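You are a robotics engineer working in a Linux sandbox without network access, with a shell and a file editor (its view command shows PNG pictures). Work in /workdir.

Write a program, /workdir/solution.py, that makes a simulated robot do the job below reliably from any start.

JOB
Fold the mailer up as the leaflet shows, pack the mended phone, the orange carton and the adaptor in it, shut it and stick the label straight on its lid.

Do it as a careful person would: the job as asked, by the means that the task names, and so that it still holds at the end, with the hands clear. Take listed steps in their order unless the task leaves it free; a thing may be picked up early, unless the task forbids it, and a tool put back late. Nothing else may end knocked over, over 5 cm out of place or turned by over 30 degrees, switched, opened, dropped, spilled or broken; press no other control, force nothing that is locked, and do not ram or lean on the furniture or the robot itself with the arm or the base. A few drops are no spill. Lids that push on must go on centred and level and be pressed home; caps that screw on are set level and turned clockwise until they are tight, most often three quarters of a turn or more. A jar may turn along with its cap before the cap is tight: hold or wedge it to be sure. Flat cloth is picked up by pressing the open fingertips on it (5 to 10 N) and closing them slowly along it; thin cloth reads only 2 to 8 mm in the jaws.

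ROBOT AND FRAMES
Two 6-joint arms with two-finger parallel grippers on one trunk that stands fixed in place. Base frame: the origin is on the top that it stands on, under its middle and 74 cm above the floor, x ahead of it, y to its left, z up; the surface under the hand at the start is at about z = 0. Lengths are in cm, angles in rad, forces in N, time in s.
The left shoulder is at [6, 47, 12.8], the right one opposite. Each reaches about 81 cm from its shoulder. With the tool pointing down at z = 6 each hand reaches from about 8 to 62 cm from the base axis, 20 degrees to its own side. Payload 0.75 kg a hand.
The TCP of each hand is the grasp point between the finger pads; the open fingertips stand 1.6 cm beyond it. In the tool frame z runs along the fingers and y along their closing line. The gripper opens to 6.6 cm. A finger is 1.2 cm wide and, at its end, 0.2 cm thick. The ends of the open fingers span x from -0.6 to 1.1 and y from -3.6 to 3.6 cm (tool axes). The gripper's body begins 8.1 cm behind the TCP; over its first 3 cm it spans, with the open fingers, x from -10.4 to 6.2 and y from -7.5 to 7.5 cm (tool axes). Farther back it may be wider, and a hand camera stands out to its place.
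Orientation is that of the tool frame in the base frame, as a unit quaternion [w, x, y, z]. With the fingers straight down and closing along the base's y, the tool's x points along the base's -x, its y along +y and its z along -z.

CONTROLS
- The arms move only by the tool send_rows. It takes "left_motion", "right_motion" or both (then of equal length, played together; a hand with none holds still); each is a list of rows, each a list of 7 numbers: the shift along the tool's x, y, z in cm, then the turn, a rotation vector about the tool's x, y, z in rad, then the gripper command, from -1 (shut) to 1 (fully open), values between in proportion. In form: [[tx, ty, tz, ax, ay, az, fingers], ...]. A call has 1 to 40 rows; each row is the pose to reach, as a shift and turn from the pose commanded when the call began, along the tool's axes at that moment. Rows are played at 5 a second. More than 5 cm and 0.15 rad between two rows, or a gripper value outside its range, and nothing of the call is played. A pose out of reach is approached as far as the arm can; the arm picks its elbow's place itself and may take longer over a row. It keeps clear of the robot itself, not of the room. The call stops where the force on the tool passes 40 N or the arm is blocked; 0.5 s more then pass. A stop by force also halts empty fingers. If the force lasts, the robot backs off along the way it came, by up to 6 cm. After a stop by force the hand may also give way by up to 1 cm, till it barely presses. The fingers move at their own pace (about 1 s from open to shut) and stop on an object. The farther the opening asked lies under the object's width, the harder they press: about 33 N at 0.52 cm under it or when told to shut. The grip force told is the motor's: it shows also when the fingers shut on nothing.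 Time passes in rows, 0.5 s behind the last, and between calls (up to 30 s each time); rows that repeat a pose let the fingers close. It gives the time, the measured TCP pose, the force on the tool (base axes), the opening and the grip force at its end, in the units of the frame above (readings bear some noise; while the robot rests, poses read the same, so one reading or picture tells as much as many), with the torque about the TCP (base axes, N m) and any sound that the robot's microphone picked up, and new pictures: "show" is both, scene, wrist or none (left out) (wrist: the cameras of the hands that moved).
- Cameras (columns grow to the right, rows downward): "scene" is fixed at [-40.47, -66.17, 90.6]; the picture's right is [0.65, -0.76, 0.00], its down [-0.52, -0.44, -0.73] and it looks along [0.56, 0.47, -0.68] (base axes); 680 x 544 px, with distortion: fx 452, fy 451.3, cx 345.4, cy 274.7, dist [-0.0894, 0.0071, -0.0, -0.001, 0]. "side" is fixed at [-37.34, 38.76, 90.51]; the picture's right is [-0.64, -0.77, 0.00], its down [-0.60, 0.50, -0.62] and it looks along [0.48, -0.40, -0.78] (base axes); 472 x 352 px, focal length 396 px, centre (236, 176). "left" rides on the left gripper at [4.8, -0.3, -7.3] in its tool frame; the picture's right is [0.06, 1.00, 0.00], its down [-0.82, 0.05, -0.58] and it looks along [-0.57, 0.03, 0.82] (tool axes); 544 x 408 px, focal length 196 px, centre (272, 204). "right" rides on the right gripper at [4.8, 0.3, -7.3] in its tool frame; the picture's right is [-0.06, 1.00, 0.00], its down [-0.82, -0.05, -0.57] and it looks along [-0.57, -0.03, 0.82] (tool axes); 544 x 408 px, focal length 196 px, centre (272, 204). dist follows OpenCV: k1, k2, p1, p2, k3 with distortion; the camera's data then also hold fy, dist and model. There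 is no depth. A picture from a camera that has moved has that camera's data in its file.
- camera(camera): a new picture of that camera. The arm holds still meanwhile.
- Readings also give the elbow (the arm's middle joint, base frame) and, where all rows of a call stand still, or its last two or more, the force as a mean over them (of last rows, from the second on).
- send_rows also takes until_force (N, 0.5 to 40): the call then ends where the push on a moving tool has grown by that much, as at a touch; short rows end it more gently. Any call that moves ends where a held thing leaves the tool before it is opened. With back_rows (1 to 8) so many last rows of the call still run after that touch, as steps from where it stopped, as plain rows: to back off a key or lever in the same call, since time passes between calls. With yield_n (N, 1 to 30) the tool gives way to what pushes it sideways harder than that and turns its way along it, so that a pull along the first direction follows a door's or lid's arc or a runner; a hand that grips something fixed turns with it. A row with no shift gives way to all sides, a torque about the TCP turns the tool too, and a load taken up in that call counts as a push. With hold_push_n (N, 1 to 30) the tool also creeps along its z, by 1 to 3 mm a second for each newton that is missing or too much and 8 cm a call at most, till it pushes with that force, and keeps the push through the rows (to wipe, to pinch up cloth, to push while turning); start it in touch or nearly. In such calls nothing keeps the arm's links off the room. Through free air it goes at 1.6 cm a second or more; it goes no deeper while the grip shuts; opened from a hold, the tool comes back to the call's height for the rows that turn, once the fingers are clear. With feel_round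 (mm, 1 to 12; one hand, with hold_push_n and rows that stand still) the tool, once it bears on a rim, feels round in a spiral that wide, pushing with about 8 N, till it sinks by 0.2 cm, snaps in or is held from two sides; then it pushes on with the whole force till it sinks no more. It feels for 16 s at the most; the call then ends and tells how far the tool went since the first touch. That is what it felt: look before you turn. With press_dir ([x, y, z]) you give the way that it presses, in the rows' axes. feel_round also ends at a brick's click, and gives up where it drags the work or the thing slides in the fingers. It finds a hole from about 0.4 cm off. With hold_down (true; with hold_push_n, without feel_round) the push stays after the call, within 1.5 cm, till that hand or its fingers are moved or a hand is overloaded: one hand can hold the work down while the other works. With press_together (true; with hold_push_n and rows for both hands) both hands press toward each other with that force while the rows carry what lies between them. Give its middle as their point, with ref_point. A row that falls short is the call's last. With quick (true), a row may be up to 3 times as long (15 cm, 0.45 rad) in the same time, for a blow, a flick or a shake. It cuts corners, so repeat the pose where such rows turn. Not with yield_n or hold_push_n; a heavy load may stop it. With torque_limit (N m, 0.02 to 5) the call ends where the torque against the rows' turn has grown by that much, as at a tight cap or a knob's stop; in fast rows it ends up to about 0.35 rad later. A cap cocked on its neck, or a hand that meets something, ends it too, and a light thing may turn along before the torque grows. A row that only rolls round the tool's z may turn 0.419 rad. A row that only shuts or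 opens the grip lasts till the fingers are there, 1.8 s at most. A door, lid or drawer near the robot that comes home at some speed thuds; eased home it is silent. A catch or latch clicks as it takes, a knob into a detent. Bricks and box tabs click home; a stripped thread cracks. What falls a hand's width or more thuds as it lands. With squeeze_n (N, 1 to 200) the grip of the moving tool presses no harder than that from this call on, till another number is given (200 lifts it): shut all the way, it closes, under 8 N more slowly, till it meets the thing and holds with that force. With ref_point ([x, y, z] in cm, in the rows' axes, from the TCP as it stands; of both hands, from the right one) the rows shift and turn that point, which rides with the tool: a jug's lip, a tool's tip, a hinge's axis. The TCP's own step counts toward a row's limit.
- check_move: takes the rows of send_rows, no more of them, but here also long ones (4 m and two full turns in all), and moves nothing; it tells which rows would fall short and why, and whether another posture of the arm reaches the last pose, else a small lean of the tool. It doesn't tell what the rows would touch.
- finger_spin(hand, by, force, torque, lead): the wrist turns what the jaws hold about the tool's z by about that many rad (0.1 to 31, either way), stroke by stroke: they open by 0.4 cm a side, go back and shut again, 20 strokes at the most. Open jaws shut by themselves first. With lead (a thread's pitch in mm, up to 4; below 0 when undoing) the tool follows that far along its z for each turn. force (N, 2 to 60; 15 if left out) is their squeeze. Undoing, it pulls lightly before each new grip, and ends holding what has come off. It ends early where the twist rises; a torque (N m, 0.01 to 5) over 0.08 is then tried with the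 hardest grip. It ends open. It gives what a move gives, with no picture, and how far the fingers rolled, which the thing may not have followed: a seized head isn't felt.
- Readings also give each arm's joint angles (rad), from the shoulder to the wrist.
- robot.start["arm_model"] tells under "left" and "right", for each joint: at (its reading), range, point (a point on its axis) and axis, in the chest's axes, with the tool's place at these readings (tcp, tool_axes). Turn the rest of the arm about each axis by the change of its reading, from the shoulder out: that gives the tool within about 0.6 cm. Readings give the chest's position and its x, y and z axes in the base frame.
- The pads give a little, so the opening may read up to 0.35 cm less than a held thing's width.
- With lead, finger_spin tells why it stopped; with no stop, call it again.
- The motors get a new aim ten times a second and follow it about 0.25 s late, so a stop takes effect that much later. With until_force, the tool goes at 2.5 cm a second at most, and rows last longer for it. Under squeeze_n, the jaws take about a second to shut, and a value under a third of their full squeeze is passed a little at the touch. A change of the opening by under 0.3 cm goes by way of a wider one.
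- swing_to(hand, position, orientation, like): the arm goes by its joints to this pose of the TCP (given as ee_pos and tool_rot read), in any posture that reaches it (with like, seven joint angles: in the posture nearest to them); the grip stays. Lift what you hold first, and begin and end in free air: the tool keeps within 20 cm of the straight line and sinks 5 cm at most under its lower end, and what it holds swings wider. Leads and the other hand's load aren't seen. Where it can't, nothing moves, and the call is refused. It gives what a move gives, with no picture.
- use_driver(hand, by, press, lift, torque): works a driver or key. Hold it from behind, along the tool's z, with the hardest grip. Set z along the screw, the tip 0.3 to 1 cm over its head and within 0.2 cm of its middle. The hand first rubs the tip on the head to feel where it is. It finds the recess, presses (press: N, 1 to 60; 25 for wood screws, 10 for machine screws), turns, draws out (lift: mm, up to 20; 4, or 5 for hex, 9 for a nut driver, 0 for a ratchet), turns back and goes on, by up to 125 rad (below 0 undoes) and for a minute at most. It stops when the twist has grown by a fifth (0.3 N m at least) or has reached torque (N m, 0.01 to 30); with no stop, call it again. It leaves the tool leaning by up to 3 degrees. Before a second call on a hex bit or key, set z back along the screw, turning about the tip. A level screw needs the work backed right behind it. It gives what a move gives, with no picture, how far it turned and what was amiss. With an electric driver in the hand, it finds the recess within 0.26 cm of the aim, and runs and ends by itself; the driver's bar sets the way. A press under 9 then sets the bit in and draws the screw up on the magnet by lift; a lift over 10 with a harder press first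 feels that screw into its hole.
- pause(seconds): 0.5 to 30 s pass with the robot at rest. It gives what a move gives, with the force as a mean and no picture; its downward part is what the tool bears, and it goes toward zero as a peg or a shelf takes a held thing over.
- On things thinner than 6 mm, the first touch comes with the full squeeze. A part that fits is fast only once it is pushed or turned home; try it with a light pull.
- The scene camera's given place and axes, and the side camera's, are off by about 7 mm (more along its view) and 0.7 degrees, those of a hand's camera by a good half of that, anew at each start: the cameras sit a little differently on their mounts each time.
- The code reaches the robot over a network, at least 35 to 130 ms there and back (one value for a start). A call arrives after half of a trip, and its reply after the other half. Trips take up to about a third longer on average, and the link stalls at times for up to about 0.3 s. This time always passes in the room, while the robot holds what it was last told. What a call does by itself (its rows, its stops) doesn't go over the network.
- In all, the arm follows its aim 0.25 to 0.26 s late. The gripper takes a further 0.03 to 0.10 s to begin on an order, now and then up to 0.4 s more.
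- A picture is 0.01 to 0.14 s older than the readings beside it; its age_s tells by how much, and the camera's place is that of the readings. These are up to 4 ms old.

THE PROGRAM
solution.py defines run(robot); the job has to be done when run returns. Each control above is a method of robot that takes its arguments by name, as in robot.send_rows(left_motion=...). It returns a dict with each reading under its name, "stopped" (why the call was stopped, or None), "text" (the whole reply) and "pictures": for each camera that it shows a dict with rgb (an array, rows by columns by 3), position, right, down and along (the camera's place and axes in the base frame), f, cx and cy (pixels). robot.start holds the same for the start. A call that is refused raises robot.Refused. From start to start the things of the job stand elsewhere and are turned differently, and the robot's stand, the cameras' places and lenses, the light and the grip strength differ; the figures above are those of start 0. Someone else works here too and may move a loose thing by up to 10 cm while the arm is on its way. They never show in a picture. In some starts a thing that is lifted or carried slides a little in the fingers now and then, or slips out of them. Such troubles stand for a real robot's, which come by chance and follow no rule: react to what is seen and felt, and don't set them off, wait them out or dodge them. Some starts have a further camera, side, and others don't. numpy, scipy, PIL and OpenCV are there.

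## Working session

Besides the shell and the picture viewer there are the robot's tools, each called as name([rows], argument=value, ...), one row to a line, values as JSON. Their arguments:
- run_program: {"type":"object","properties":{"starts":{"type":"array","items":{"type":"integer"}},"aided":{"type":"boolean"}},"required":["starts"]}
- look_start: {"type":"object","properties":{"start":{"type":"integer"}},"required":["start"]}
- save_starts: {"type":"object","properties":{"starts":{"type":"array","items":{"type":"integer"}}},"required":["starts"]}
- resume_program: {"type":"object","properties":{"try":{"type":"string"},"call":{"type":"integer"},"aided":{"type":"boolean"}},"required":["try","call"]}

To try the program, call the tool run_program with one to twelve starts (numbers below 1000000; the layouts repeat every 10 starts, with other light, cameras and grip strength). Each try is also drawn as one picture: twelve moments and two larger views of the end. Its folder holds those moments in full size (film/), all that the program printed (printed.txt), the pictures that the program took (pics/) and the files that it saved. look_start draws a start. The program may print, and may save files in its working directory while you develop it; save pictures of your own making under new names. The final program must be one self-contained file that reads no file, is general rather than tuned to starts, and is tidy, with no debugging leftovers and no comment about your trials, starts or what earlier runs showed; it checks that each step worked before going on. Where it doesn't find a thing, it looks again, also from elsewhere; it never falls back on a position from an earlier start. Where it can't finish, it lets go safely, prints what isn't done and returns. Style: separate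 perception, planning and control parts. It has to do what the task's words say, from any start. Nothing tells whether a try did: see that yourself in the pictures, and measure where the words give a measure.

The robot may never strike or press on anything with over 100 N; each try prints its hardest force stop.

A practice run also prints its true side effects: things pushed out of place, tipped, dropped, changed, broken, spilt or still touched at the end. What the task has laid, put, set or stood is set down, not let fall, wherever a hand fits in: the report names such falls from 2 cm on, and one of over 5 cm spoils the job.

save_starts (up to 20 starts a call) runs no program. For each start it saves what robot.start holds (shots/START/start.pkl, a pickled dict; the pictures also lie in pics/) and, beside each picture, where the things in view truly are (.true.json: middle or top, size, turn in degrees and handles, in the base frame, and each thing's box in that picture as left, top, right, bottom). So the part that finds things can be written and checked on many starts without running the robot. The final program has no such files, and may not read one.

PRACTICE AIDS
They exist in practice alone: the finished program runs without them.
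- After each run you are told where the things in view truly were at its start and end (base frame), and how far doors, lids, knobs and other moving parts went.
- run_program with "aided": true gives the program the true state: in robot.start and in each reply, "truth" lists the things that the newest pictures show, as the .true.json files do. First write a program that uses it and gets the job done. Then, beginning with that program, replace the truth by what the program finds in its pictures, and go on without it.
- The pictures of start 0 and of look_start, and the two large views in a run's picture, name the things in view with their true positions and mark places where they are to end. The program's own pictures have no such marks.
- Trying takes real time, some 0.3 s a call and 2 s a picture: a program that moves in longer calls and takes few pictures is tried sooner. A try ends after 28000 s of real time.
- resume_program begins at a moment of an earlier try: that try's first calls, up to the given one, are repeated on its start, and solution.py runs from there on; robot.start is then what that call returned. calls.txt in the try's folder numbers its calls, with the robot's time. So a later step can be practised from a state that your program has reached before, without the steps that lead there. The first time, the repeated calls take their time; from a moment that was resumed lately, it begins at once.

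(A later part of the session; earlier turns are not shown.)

```bash
cd /workdir; wc -l src/*.py dev/stub.py; cat mkj.sh; cat src/00_head.py src/10_model.py
```

```text
  115 src/00_head.py
  228 src/10_model.py
  241 src/20_vision.py
    5 src/25_track.py
  151 src/30_planning.py
  332 src/35_moves.py
  176 src/40_control.py
  586 src/50_job.py
  112 dev/stub.py
 1946 total
#!/bin/sh
# usage: ./mkj.sh 'python statements'   (development build)
cd /workdir; cat src/[0-5]*.py dev/stub.py > solution.py; printf '%s\n' "$1" >> solution.py; python3 -m pyflakes solution.py 2>/dev/null; python3 -c "exec(open('solution.py').read())"
"""Fold a roll-end mailer, pack three things in it, shut it and label it.

The file has six parts: geometry, models, perception, planning, control and the job.
Lengths are in cm, forces in N, panel angles in degrees, joint angles in rad.
"""
import re
from functools import partial
from itertools import product

import cv2
import numpy as np
from scipy.ndimage import map_coordinates
from scipy.spatial.distance import cdist
from scipy.spatial.transform import Rotation


class Failed(Exception):
    """A step could not be done."""


# =============================================================================
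# Geometry
# =============================================================================

EX, EY, EZ = np.eye(3)


def vec(*values):
    return np.array(values, float)


def unit(v):
    v = np.asarray(v, float)
    return v / np.linalg.norm(v)


def expm(rotvec):
    """Rotation matrix of a rotation vector."""
    angle = np.sqrt(rotvec @ rotvec)
    if angle < 1e-12:
        return np.eye(3)
    x, y, z = rotvec / angle
    k = np.array([[0, -z, y], [z, 0, -x], [-y, x, 0]])
    return np.eye(3) + np.sin(angle) * k + (1 - np.cos(angle)) * k @ k


def logm(matrix):
    """Rotation vector of a rotation matrix."""
    return Rotation.from_matrix(matrix).as_rotvec()


def turn(axis, degrees):
    return expm(unit(axis) * np.radians(degrees))


def sind(degrees):
    return np.sin(np.radians(degrees))


def cosd(degrees):
    return np.cos(np.radians(degrees))


def heading(v):
    return np.degrees(np.arctan2(v[1], v[0]))


def wrap(degrees, period=360.0):
    return (degrees + period / 2) % period - period / 2


class Pose:
    """A rigid transform: rotation R, then shift p."""

    def __init__(self, p=(0, 0, 0), R=np.eye(3)):
        self.p, self.R = np.array(p, float), np.array(R, float)

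    def __matmul__(self, other):
        if isinstance(other, Pose):
            return Pose(self.p + self.R @ other.p, self.R @ other.R)
        return np.asarray(other, float) @ self.R.T + self.p

    def inv(self):
        return Pose(-self.R.T @ self.p, self.R.T)

    def shifted(self, shift):
        return Pose(self.p + shift, self.R)

    def nudged(self, delta):
        """Shifted by delta[:3] and turned about its own origin by delta[3:]."""
        return Pose(self.p + delta[:3], expm(delta[3:]) @ self.R)

    def minus(self, other):
        """The nudge that takes the other pose to this one."""
        return np.r_[self.p - other.p, logm(self.R @ other.R.T)]

    @property
    def yaw(self):
        return heading(self.R[:, 0])


def flat_pose(x, y, yaw, z=0.0):
    return Pose((x, y, z), turn(EZ, yaw))


def hinge(point, axis, degrees):
    """The transform that turns about a line."""
    rot = turn(axis, degrees)
    return Pose(point - rot @ np.asarray(point, float), rot)


def jacobian(function, x, step=1e-5):
    value = function(x)
    return value, np.array([(function(x + d) - value) / step for d in np.eye(len(x)) * step]).T


# =============================================================================
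# Models: the mailer, the gripper and the arms
# =============================================================================

# The mailer's frame has its origin under the middle of the base, x (u) towards
# the lid, y (v) to the left and z up.
CARD = 0.3
HALF_DEPTH, HALF_WIDTH, WALL = 6.15, 10.3, 7.1
LID_LENGTH, LID_HALF_WIDTH = 11.95, 9.2
SIDES = {"L": 1, "R": -1}


def _make_panels():
    """name: (parent, point on the crease, its axis, outline in the flat blank).

    The base's own angle tips the whole mailer up about the base's back edge.
    """
    panels = {
        "base": (None, (6.15, 0), (0, 1), [(-6.15, -10.3), (6.15, -10.3), (6.15, 10.3), (-6.15, 10.3)]),
        "front": ("base", (-6.15, 0), (0, 1),
                  [(-6.15, -10), (-6.15, 10), (-13.25, 10), (-13.25, 1.1), (-12.5, 0.8),
                   (-12.15, 0), (-12.5, -0.8), (-13.25, -1.1), (-13.25, -10)]),
        "back": ("base", (6.15, 0), (0, -1), [(6.15, -10), (13.25, -10), (13.25, 10), (6.15, 10)]),
        "lid": ("back", (13.25, 0), (0, -1), [(13.25, -9.2), (25.2, -9.2), (25.2, 9.2), (13.25, 9.2)]),
        "tuck": ("lid", (25.2, 0), (0, -1),
                 [(25.2, -8.8), (29.9, -8.8), (31.25, -8.2), (31.8, -6.8), (31.8, 6.8),
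                  (31.25, 8.2), (29.9, 8.8), (25.2, 8.8)]),
    }
    ear = [(6.5, 10), (13.0, 10), (12.85, 13.2), (11.45, 15.7), (6.9, 15.7), (6.5, 15.2)]
    wing = [(13.6, 9.2), (24.5, 9.2), (22.4, 15.4), (18.6, 15.4), (16.6, 14.2), (15.1, 12.75), (14.1, 11.2)]
    for side, s in SIDES.items():
        def add(name, parent, crease, outline, su=1):
            mirrored = [(su * u, s * v) for u, v in outline][::s * su]
            panels[name + side] = (parent, (0, s * crease), (s, 0), mirrored)
        add("outer", "base", 10.3, [(-6.27, 10.3), (6.27, 10.3), (6.27, 17.4), (-6.27, 17.4)])
        add("top", "outer" + side, 17.4, [(-5.85, 17.4), (5.85, 17.4), (5.85, 18.1), (-5.85, 18.1)])
        add("inner", "top" + side, 18.1, [(-5.85, 18.1), (5.85, 18.1), (5.55, 24.95), (-5.55, 24.95)])
        add("frontear", "front", 10.0, ear, -1)
        add("backear", "back", 10.0, ear)
        add("wing", "lid", 9.2, wing)
    return panels


PANELS = _make_panels()
OUTLINES = {name: np.array([(u, v, CARD / 2) for u, v in panel[3]]) for name, panel in PANELS.items()}


def panel_poses(angles):
    """For each panel the transform from the flat blank to its folded place."""
    poses = {}
    for name, (parent, point, axis, _) in PANELS.items():
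        poses[name] = poses[parent] if parent else Pose()
        if angles.get(name):
            poses[name] = poses[name] @ hinge(vec(*point, CARD / 2), vec(*axis, 0), angles[name])
    return poses


def _edge_samples():
    """Points along all panels' outlines, with the edge's direction, its outside and its panel's number."""
    rows = []
    for k, outline in enumerate(OUTLINES.values()):
        for a, b in zip(outline, np.roll(outline, -1, 0)):
            count = round(np.linalg.norm(b - a) / 0.6)
            rows += [(a + (b - a) * (i + 0.5) / count, unit(b - a), k) for i in range(count)]
    points, along, owner = (np.array(column) for column in zip(*rows))
    return points, along, np.cross(along, EZ), owner


EDGE_POINTS, EDGE_ALONG, EDGE_OUTWARD, EDGE_OWNER = _edge_samples()


def _distance_map(outline, cell=0.1, border=8):
    """The distance from a panel on a grid in its plane, the grid's first corner and its cell."""
    corner = outline[:, :2].min(0) - border
    outside = np.ones(((outline[:, :2].max(0) + border - corner) / cell).astype(int)[::-1], np.uint8)
    cv2.fillPoly(outside, [((outline[:, :2] - corner) / cell).round().astype(np.int32)], 0)
    return cv2.distanceTransform(outside, cv2.DIST_L2, 5) * cell, corner, cell


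DISTANCE_MAPS = {name: _distance_map(outline) for name, outline in OUTLINES.items()}


def beside_panel(name, points):
    """How far points of the flat blank's frame lie beside a panel, seen from above."""
    distances, corner, cell = DISTANCE_MAPS[name]
    index = np.clip((points[..., :2] - corner) / cell + 0.5, 0, vec(*distances.shape[::-1]) - 1).astype(int)
    return distances[index[..., 1], index[..., 0]]


def folded_edges(angles):
    """The panels' edge points in the mailer's frame."""
    poses = panel_poses(angles).values()
    return np.vstack([pose @ EDGE_POINTS[EDGE_OWNER == k] for k, pose in enumerate(poses)])


# Length, width and height of the things to pack, of the label and of its feeder.
ITEMS = {"phone": vec(11.4, 4.8, 1.6), "carton": vec(6.6, 4.6, 1.6), "adaptor": vec(6.4, 3.8, 2.1)}
LABEL = vec(9.0, 6.0, 0.0)
FEEDER = vec(12.0, 12.0, 7.5)
FEEDER_BEHIND_LABEL = 3.8


class Block:
    """A box, by the pose of its middle and its size."""

    def __init__(self, pose, size):
        self.pose, self.size = pose, vec(*size)

    @staticmethod
    def standing(x, y, yaw, size):
        return Block(flat_pose(x, y, yaw, size[2] / 2), size)

    def corners(self):
        return self.pose @ (np.array(list(product((-0.5, 0.5), repeat=3))) * self.size)

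    def distances(self, points):
        beyond = np.abs(self.pose.inv() @ points) - self.size / 2
        return np.linalg.norm(np.maximum(beyond, 0), axis=-1) + np.minimum(beyond.max(-1), 0)

    def balls(self):
        """Balls that fill a flat block."""
        radius = self.size[2] / 2 + 0.2
        x, y = (np.linspace(radius - 0.2 - side / 2, side / 2 - radius + 0.2, int(side / 2) + 1) for side in self.size[:2])
        centres = self.pose @ np.array([(a, b, 0) for a in x for b in y])
        return np.c_[centres, np.full(len(centres), radius)]


# Poses of a hand are those of its tip: the point between the fingers' ends.
TIP = Pose((0.23, 0, 1.65))
FULL_OPENING = 6.6
FINGER_HALF_WIDTH, FINGER_END = 0.5, 0.23


def tool_axes(along, camera_side):
    """Tool axes with the fingers along one direction and the camera towards another."""
    z = unit(along)
    x = unit(camera_side - z * (z @ camera_side))
    return np.column_stack([x, np.cross(z, x), z])


DOWN = tool_axes(-EZ, -EX)
JOINTS = [0, 1, 3, 4, 5, 6]
JOINT_STIFFNESS = vec(8000, 26500, 22700, 1000, 3700, 1040)  # N cm / rad


class Chain:
    """An arm's nominal kinematics, as its motors read it."""

    def __init__(self, start, hand):
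        model, chest = start["arm_model"][hand], vec(*start["chest position"])
        self.home = np.array(model["at"])[JOINTS]
        self.limits = np.array(model["range"])[JOINTS]
        self.points = np.array(model["point"])[JOINTS] + chest
        self.axes = np.array([unit(a) for a in np.array(model["axis"])[JOINTS]])
        self.tcp = Pose(chest + model["tcp"], Rotation.from_matrix(np.array(model["tool_axes"]).T).as_matrix())

    def links(self, q):
        """The TCP's pose, and a point and the axis of each joint."""
        rot, shift, points, axes = np.eye(3), np.zeros(3), [], []
        for point, axis, angle in zip(self.points, self.axes, q - self.home):
            points.append(rot @ point + shift)
            axes.append(rot @ axis)
            step = expm(axis * angle)
            shift = shift + rot @ (point - step @ point)
            rot = rot @ step
        return Pose(shift, rot) @ self.tcp, np.array(points), np.array(axes)

    def forward(self, q):
        return self.links(q)[0]

    def inverse(self, goal, seed):
        q = np.array(seed, float)
        for _ in range(80):
            pose, points, axes = self.links(q)
            error = goal.minus(pose) * [1, 1, 1, 20, 20, 20]
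            if np.abs(error).max() < 1e-3:
                break
            jac = np.vstack([np.cross(axes, pose.p - points).T, 20 * axes.T])
            step = np.linalg.solve(jac.T @ jac + 0.01 * np.eye(6), jac.T @ error)
            q += step * min(1.0, 0.3 / np.abs(step).max())
        return q

    def sag_and_play(self, q):
        """Per joint: how far it hangs from its aim, and half the width of its dead band."""
        pose, points, axes = self.links(q)
        lever = np.einsum("ij,ij->i", axes, np.cross(pose @ vec(-1, 0, -11) - points, -EZ))
        sag = vec(0, 0.38 * lever[1], 9.7, 1.1 * lever[3], 0.4 * lever[4], 0)
        play = vec(1.8, 0.29 * abs(lever[1]), 9.0, 3.6, 4.2, 4.5)
        return sag / 1000, play / 1000

    def deflection(self, q, force):
        """How far each joint's aim has to lead it for the tip to push with this force."""
        pose, points, axes = self.links(q)
        return np.cross(axes, pose @ TIP.p - points) @ force / JOINT_STIFFNESS


class ArmModel:
    """Where an arm's tip and camera truly are at given motor readings.

    The 17 calibration values are the joints' offsets, a shift and tilt of the
    arm's foot, and the error of the camera's mount.
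    """

    SPREAD = np.r_[[0.015] * 3, [0.04] * 3, [0.25] * 3, [0.005] * 2, [0.6, 0.6, 1.0], [0.006] * 3]

    def __init__(self, chain, mount):
        self.chain, self.nominal_mount = chain, mount
        self.values = np.zeros(17)

    def foot(self, values):
        rot, point = expm(np.r_[values[9:11], 0]), self.chain.points[0]
        return Pose(point - rot @ point + values[6:9], rot)

    def tcp(self, q, values):
        return self.foot(values) @ self.chain.forward(q + values[:6])

    def tip(self, q):
        return self.tcp(q, self.values) @ TIP

    def camera(self, q, values=None):
        values = self.values if values is None else values
        return self.tcp(q, values) @ self.nominal_mount.nudged(values[11:])

    def joints_for(self, tip, seed):
        offsets = self.values[:6]
        return self.chain.inverse(self.foot(self.values).inv() @ tip @ TIP.inv(), seed + offsets) - offsets
```

```bash
cd /workdir; cat src/20_vision.py src/25_track.py src/30_planning.py
```

```text
# =============================================================================
# Perception
# =============================================================================

CARD_OVER_TABLE = 0.36  # in log(green / red)


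class View:
    """A picture with its lens, its camera's pose and a few colour measures."""

    def __init__(self, picture, name):
        self.name, self.rgb = name, picture["rgb"]
        self.joints = self.opening = self.arms = None
        axes = np.array([picture["right"], picture["down"], picture["along"]], float).T
        self.pose = Pose(picture["position"], Rotation.from_matrix(axes).as_matrix())
        self.focal = vec(picture["f"], picture.get("fy", picture["f"]))
        self.centre = vec(picture["cx"], picture["cy"]) - 0.5
        self.dist = None if picture.get("dist") is None else np.array(picture["dist"], float)
        smooth = cv2.GaussianBlur(self.rgb.astype(np.float32), (0, 0), 0.7) + 4
        self.red = smooth[..., 0]
        self.green = np.log(smooth[..., 1] / self.red)
        self.blue = np.log(smooth[..., 2] / self.red)

    def project(self, points, pose=None):
        pose = pose or self.pose
        local = (np.asarray(points, float) - pose.p) @ pose.R
        x = local[..., :2] / np.maximum(local[..., 2:], 0.3)
        if self.dist is not None:
            k1, k2, p1, p2, k3 = self.dist
            r2 = np.minimum((x * x).sum(-1, keepdims=True), 2.0)
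            x = (x * (1 + k1 * r2 + k2 * r2 ** 2 + k3 * r2 ** 3)
                 + 2 * x[..., :1] * x[..., 1:] * [p1, p2] + (r2 + 2 * x * x) * [p2, p1])
        return x * self.focal + self.centre

    def depth(self, points, pose=None):
        pose = pose or self.pose
        return (np.asarray(points, float) - pose.p) @ pose.R[:, 2]

    def normals(self, points, along, outward, pose=None):
        """Pixels of edge points, and the edges' outward normals in the picture."""
        pixels = self.project(points, pose)
        tangent = self.project(points + 0.05 * along, pose) - pixels
        tangent /= np.linalg.norm(tangent, axis=1, keepdims=True) + 1e-9
        normal = np.c_[tangent[:, 1], -tangent[:, 0]]
        side = ((self.project(points + 0.05 * outward, pose) - pixels) * normal).sum(1)
        return pixels, normal * np.sign(side)[:, None]


def sample(image, pixels, outside=np.nan):
    return map_coordinates(image, [pixels[..., 1], pixels[..., 0]], order=1, cval=outside)


def best_step(response, offsets):
    """For each row of edge responses: the strongest one's offset, and its strength."""
    rows = np.arange(len(response))
    liking = np.exp(-0.5 * (offsets / offsets[-1]) ** 2)
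    k = np.clip((response * liking).argmax(1), 1, len(offsets) - 2)
    a, b, c = response[rows, k - 1], response[rows, k], response[rows, k + 1]
    fraction = np.clip(0.5 * (a - c) / np.minimum(a - 2 * b + c, -1e-6), -1, 1)
    return offsets[k] + fraction * (offsets[1] - offsets[0]), b


def robust_fit(residuals, x, noise, prior_information, rounds=4):
    """Gauss-Newton with outliers played down and a zero-mean prior on x."""
    for _ in range(rounds):
        r, jac = jacobian(residuals, x)
        weight = 0.25 / noise ** 2 / (1 + (r / (2 * noise)) ** 2) ** 2
        information = jac.T @ (jac * weight[:, None])
        x = x - np.linalg.solve(information + prior_information, jac.T @ (weight * r) + prior_information @ x)
    return x, information, residuals(x)


# ---- the hand camera's mount, from the fingers that it sees ----

def finger_edges(opening):
    """Points on the fingers' outlines in the TCP frame, with the edges' directions and outsides."""
    rows = []
    for s in (1, -1):
        inner, outer = opening / 2 + 0.05, opening / 2 + FINGER_END
        rows += [((x, s * inner, 0), (1, 0, 0), (0, -s, 1)) for x in np.linspace(-0.25, 0.25, 5)]
        for start, along, outward, length in (((-0.5, s * inner, 0), (-0.306, s * 0.073, -1), (-1, -s, 0), 3.5),
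                                              ((0.5, s * outer, 0), (0.233, s * 0.343, -1), (1, s * 0.3, 0.5), 2.5)):
            rows += [(start + t * vec(*along), along, outward) for t in np.linspace(0.4, length, 10)]
    points, along, outward = (np.array(column, float) for column in zip(*rows))
    return TIP @ points, along, outward


def fit_mount(views, mount):
    """The mount's error, from pictures taken with the fingers open."""
    view = views[0]
    red = np.max([v.red for v in views], axis=0)
    points, along, outward = finger_edges(view.opening)
    prior = np.diag(ArmModel.SPREAD[11:] ** -2.0)
    best = None
    for lead in (0.0, 1.3, -1.3):
        x = np.r_[lead * mount.R[:, 2], 0, 0, 0]
        for reach, noise in ((30, 8), (24, 4), (12, 2), (6, 1), (3, 0.5), (3, 0.3)):
            pixels, normal = view.normals(points, along, outward, mount.nudged(x))
            offsets = np.arange(-reach - 1, reach + 1.1, 0.5)
            profile = sample(red, pixels[:, None] + normal[:, None] * offsets[:, None], 0)
            offset, strength = best_step(profile[:, 4:] - profile[:, :-4], offsets[2:-2])
            found, normal = pixels + normal * offset[:, None], normal * (strength > 20)[:, None]
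            x, _, r = robust_fit(lambda d: ((view.project(points, mount.nudged(d)) - found) * normal).sum(1),
                                 x, noise, prior)
        share = np.mean((np.abs(r) < 0.8) & (strength > 20))
        if best is None or share > best[1]:
            best = x, share
    return best


# ---- the flat blank ----

def top_view(view, centre, half, scale, z):
    """Pixels of the picture that show a square of the plane at height z."""
    ticks = np.arange(-half, half, 1 / scale)
    grid = np.stack(np.broadcast_arrays(centre[0] + ticks[None, :], centre[1] + ticks[:, None], z), -1)
    pixels = view.project(grid)
    pixels[view.depth(grid) < 2] = -10
    return pixels


def table_tone(green):
    """The table's log(green / red), from a mix of table and card pixels."""
    bins = np.arange(-1.0, 0.3, 0.02)
    counts = np.convolve(np.histogram(green, bins)[0], [1, 2, 3, 2, 1], "same").astype(float)
    gap = round(CARD_OVER_TABLE / 0.02)
    return bins[np.argmax(counts[:-gap] * (counts[gap:] + 0.01 * counts.max()))] + 0.01


def find_blank(views):
    """The flat blank's rough pose, by sliding its shape over the table. Also how well it fits."""
    centre, half, scale, size = vec(26, -4), 56, 2, 34
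    evidence = 0
    for view in views:
        pixels = top_view(view, centre, half, scale, CARD)
        green, red = sample(view.green, pixels), sample(view.red, pixels, 0)
        lit = (red > 80) & np.isfinite(green)
        near = lit[(half - 28) * scale:(half + 28) * scale, (half - 28) * scale:(half + 28) * scale]
        if near.sum() < 2000:
            continue
        green = green - table_tone(green[(half - 28) * scale:(half + 28) * scale,
                                         (half - 28) * scale:(half + 28) * scale][near])
        evidence = evidence + lit * ((np.abs(green - CARD_OVER_TABLE) < 0.1) * 1.0 - (np.abs(green) < 0.15))
    best = None
    for yaw in np.arange(-180, 180, 3.0):
        shape = np.zeros((2 * size * scale + 1,) * 2, np.uint8)
        for outline in OUTLINES.values():
            corners = ((flat_pose(size, size, yaw) @ outline)[:, :2] * scale * 16).round().astype(np.int32)
            cv2.fillPoly(shape, [corners], 1, shift=4)
        template = 2.0 * shape - cv2.dilate(shape, np.ones((13, 13)))
        scores = cv2.matchTemplate(np.float32(evidence), np.float32(template), cv2.TM_CCORR)
        _, score, _, place = cv2.minMaxLoc(scores)
        score /= np.abs(template).sum() * len(views)
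        if best is None or score > best[1]:
            best = flat_pose(*(centre - half + size + vec(*place) / scale), yaw), score
    return best


ON_RIM = np.all([beside_panel(name, EDGE_POINTS + 0.7 * EDGE_OUTWARD) > 0 for name in PANELS], axis=0)


def fit_camera_to_blank(view, guess, spread):
    """The camera's pose in the flat blank's frame, the information on it, and the edge points matched."""
    rim, along, outward = EDGE_POINTS[ON_RIM], EDGE_ALONG[ON_RIM], EDGE_OUTWARD[ON_RIM]
    prior = np.diag(np.repeat([spread, spread / 25], 3) ** -2.0)
    x = np.zeros(6)
    for reach, noise in ((36, 10), (24, 6), (16, 3), (8, 1.5), (5, 0.7), (3, 0.4)):
        if reach > 8 + 20 * spread:
            continue
        pose = guess.nudged(x)
        points = rim - np.outer(np.sign(((pose.p - rim) * outward).sum(1)), EZ) * CARD / 2
        pixels, normal = view.normals(points, along, outward, pose)
        offsets = np.arange(-reach - 3, reach + 3.1, 0.5)
        line = pixels[:, None] + normal[:, None] * offsets[:, None]
        green, red = sample(view.green, line), sample(view.red, line, 0)
        drop = green[:, :-12] - green[:, 12:]
        plausible = (red[:, :-12] > 90) & (red[:, 12:] > 70) & (drop > 0.2) & (drop < 0.52)
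        offset, strength = best_step(np.where(plausible, green[:, 4:-8] - green[:, 8:-4], 0), offsets[6:-6])
        good = (strength > 0.1) & (view.depth(points, pose) > 3)
        if good.sum() < 30:
            return guess, np.zeros((6, 6)), 0
        found = pixels + normal * offset[:, None]
        x, information, r = robust_fit(
            lambda d: ((view.project(points[good], guess.nudged(d)) - found[good]) * normal[good]).sum(1),
            x, noise, prior)
    return guess.nudged(x), information, int((np.abs(r) < 1).sum())


class Calibration:
    """Joint estimate of both arms' errors and of the blank's pose, from pictures of the blank."""

    def __init__(self, models, blank):
        self.models, self.blank = models, blank
        self.mounts, self.sightings, self.misfits = {}, [], []

    def add_hand(self, hand, views):
        """Takes in a hand camera's pictures. Tells whether they agree with the estimate."""
        model = self.models[hand]
        error, share = fit_mount(views, model.nominal_mount)
        if share > 0.6:
            self.mounts[hand] = model.values[11:] = error
        for view in views:
            guess = self.blank.inv() @ model.camera(view.joints)
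            pose, information, matched = fit_camera_to_blank(view, guess, 1.0 if self.sightings else 2.0)
            if matched >= 50:
                floor = np.diag(np.repeat([0.04, 0.0015], 3) ** 2)
                whitening = np.linalg.cholesky(np.linalg.inv(np.linalg.inv(information + 1e-3 * np.eye(6)) + floor)).T
                self.sightings.append((hand, view.joints, pose, whitening))
                self.misfits = self.solve()
        good = sum(sighting[0] == hand and misfit < 3 for sighting, misfit in zip(self.sightings, self.misfits))
        return share > 0.6 and good >= len(views) - 1

    def fixed_camera(self, view):
        """A fixed camera's corrected pose."""
        pose, _, _ = fit_camera_to_blank(view, self.blank.inv() @ view.pose, 0.7)
        return self.blank @ pose

    def solve(self):
        """Updates the models and the blank's pose; gives each sighting's misfit in standard deviations."""
        hands = list(self.models)

        def residuals(x):
            values = dict(zip(hands, x[3:].reshape(2, -1)))
            to_blank = flat_pose(*x[:3]).inv()
            seen = [whitening @ (to_blank @ self.models[hand].camera(joints, values[hand])).minus(pose)
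                    for hand, joints, pose, whitening in self.sightings]
            mounts = [(values[hand][11:] - error) / np.repeat([0.04, 0.004], 3) for hand, error in self.mounts.items()]
            return np.concatenate(seen + mounts)

        x = np.r_[self.blank.p[:2], self.blank.yaw, np.concatenate([m.values for m in self.models.values()])]
        prior = np.diag(np.r_[[1e-6] * 3, np.tile(ArmModel.SPREAD ** -2.0, 2)])
        for tolerance in (100, 30, 8, 3, 3):
            r, jac = jacobian(residuals, x)
            weight = 1 / (1 + (r / tolerance) ** 2)
            x = x - np.linalg.solve(jac.T @ (jac * weight[:, None]) + prior, jac.T @ (weight * r) + prior @ x)
        self.blank = flat_pose(*x[:3])
        for hand, values in zip(hands, x[3:].reshape(2, -1)):
            self.models[hand].values = values.copy()
        return np.sqrt((r[:6 * len(self.sightings)].reshape(-1, 6) ** 2).mean(1))



class Mailer:
    def __init__(self):
        self.pose, self.angles = None, {}

# =============================================================================
# Planning: what is in the way, and paths round it
# =============================================================================

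def _finger_balls():
    """(x, y, z, radius) of balls that fill a shut finger, in the tip's frame."""
    rows = [(0, 0.15, -0.4, 0.45), (0, 0.3, -1.2, 0.6)]
    for depth, columns in ((2.2, 2), (3.4, 2), (4.8, 2), (6.4, 3), (8.3, 3)):
        inner, outer = 0.073 * depth, min(0.23 + 0.34 * depth, 2.6)
        radius = (outer - inner) / 2 + 0.2
        for x in np.linspace(-min(0.5 + 0.31 * depth, 2.6) + radius, 0.5 + 0.33 * min(depth, 6.4) - radius, columns):
            rows.append((x, (inner + outer) / 2, -depth, radius))
    return np.array(rows)


FINGER_BALLS = _finger_balls()
BODY_BALLS = np.array([(x, y, -11.2, 1.7) for x in (-0.9, 1.4) for y in np.linspace(-6.1, 6.1, 6)]
                      + [(3.5, 0, -9.9, 1.1), (5.2, 0, -9.7, 1.2)]
                      + [(0, 0, -depth, 3.4) for depth in (13.5, 16.5, 19.5, 22)]
                      + [(-5, 0, -14.3, 2.3), (-8.4, -0.6, -14, 2.4), (-8.4, 0.6, -14, 2.4)])
FINGERTIP_BALLS = 4


def hand_balls(tip, gap):
    """The gripper as balls; the first few are the fingers' ends."""
    finger = FINGER_BALLS + [0, gap / 2, 0, 0]
    balls = np.vstack([np.stack([finger, finger * [1, -1, 1, 1]], 1).reshape(-1, 4), BODY_BALLS])
    return np.c_[tip @ balls[:, :3], balls[:, 3]]


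def ball_row(start, end, radius, count):
    return np.c_[np.linspace(start, end, count), np.full(count, radius)]


NO_LOAD = np.zeros((0, 4))


def arm_balls(model, joints, gap, load=NO_LOAD):
    """The gripper, the forearm and a load (given in the tip's frame) as balls."""
    tcp, points, _ = model.chain.links(joints + model.values[:6])
    foot = model.foot(model.values)
    tip = foot @ tcp @ TIP
    return np.vstack([hand_balls(tip, gap), ball_row(foot @ points[4], foot @ points[2], 3.6, 9)[1:],
                      np.c_[tip @ load[:, :3], load[:, 3]]])


TRUNK_BALLS = np.vstack([ball_row((0, 0, 1), (0, 0, 6), 4.9, 3), ball_row((-1, 0, 10), (-14, 0, 50), 2.8, 16)]
                        + [[(6, 47 * s, 4, 11), (6, 47 * s, 12, 9)] for s in (1, -1)])
# The board behind the table, and the back corners, where the leaflet's stand and the tape are kept.
KEEP_OUT = {"board": Block.standing(69.5, 0, 0, (20, 200, 90)), "tape": Block.standing(55, 42, 0, (13, 30, 5)),
            "leaflet": Block(Pose((39, -50, 0), turn(EY, 30)) @ Pose((8, 0, 15)), (16, 51, 34))}


class Room:
    """What a hand has to keep clear of: blocks, the mailer's panels, the robot and further balls."""

    def __init__(self, blocks, mailer=None, angles=None, balls=()):
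        self.blocks, self.balls = {**KEEP_OUT, **blocks}, np.vstack([TRUNK_BALLS, *balls])
        self.panels = {name: (mailer @ pose).inv() for name, pose in panel_poses(angles).items()} if mailer else {}

    def gaps(self, balls):
        """For each obstacle, how far the nearest of these balls is from it."""
        centres, radii = balls[:, :3], balls[:, 3]
        found = {"table": (centres[:, 2] - radii).min(),
                 "robot": (cdist(centres, self.balls[:, :3]) - radii[:, None] - self.balls[:, 3]).min()}
        for name, block in self.blocks.items():
            found[name] = (block.distances(centres) - radii).min()
        for name, to_panel in self.panels.items():
            local = to_panel @ centres
            found[name] = (np.hypot(beside_panel(name, local), local[:, 2] - CARD / 2) - CARD / 2 - radii).min()
        return found

    def clearance(self, balls, but=()):
        return min(gap for name, gap in self.gaps(balls).items() if name not in but)


def joint_margin(chain, joints):
    """How far the arm is from its joints' limits and from a straight wrist."""
    return min((joints - chain.limits[:, 0]).min(), (chain.limits[:, 1] - joints).min(), abs(joints[4]) - 0.12)


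def posture(model, tip):
    """The joint angles for a tip pose with the wrist the usual way round, or None."""
    chain = model.chain
    waist = chain.home[0] + np.radians(heading(tip.p - chain.points[0]) - heading(chain.tcp.p - chain.points[0]))
    for roll in (0, 2, -2):
        joints = model.joints_for(tip, vec(waist, 0.1, 2.0, 0, 1.0, roll))
        joints[[3, 5]] = wrap(joints[[3, 5]], 2 * np.pi)
        if np.abs(model.tip(joints).minus(tip)).max() < 0.02 and joints[4] > 0:
            return joints if joint_margin(chain, joints) > 0.04 else None
    return None


JOINT_REACH = vec(45, 45, 35, 20, 22, 11)


def plan_route(model, start, goal, gap, room, load=NO_LOAD, margin=1.5):
    """Joint angles that lead from start to goal through free air, or None.

    Two trees grow towards each other. Near its ends the route may be as close
    to things as the ends are themselves.
    """
    def apart(a, b):
        return np.linalg.norm((a - b) * JOINT_REACH, axis=-1)

    ends = [(q, min(room.clearance(arm_balls(model, q, gap, load)) - 0.2, margin)) for q in (start, goal)]

    def free(q):
        needed = min([margin] + [least + 0.1 * apart(q, end) for end, least in ends])
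        return joint_margin(model.chain, q) > 0.03 and room.clearance(arm_balls(model, q, gap, load)) >= needed

    def advance(a, b, limit=np.inf):
        """The farthest free point on the way from a to b."""
        count, last = int(apart(a, b) / 1.2) + 1, a
        for k in range(1, count + 1):
            q = a + (b - a) * k / count
            if k * 1.2 > limit or not free(q):
                return last
            last = q
        return b

    def shorten(route):
        """Leaves out corners, and cuts across those that stay."""
        for cut in (0.5, 0.3, 0.2):
            k = 0
            while k < len(route) - 2:
                far = next((j for j in range(len(route) - 1, k + 1, -1) if advance(route[k], route[j]) is route[j]), k + 1)
                route = route[:k + 1] + route[far:]
                k += 1
            for k in range(len(route) - 2, 0, -1):
                a, b = (route[k] + (route[k + side] - route[k]) * cut for side in (-1, 1))
                if advance(a, b) is b:
                    route = route[:k] + [a, b] + route[k + 1:]
        return route[1:]

    random = np.random.default_rng(0)
    trees = [[[start]], [[goal]]]
    for attempt in range(600):
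        grown, other = trees[attempt % 2], trees[1 - attempt % 2]
        target = start if attempt == 0 else start + (goal - start) * random.random() + random.normal(
            0, 8 + attempt / 20, 6) / JOINT_REACH - [0, 0.1, 0.2, 0, 0, 0]
        branch = min(grown, key=lambda path: apart(path[-1], target))
        branch = branch + [advance(branch[-1], target, 15)]
        grown.append(branch)
        meeting = min(other, key=lambda path: apart(path[-1], branch[-1]))
        reached = advance(meeting[-1], branch[-1])
        if reached is branch[-1]:
            return shorten((branch + meeting[::-1])[::1 if attempt % 2 == 0 else -1])
        other.append(meeting + [reached])
    return None
```

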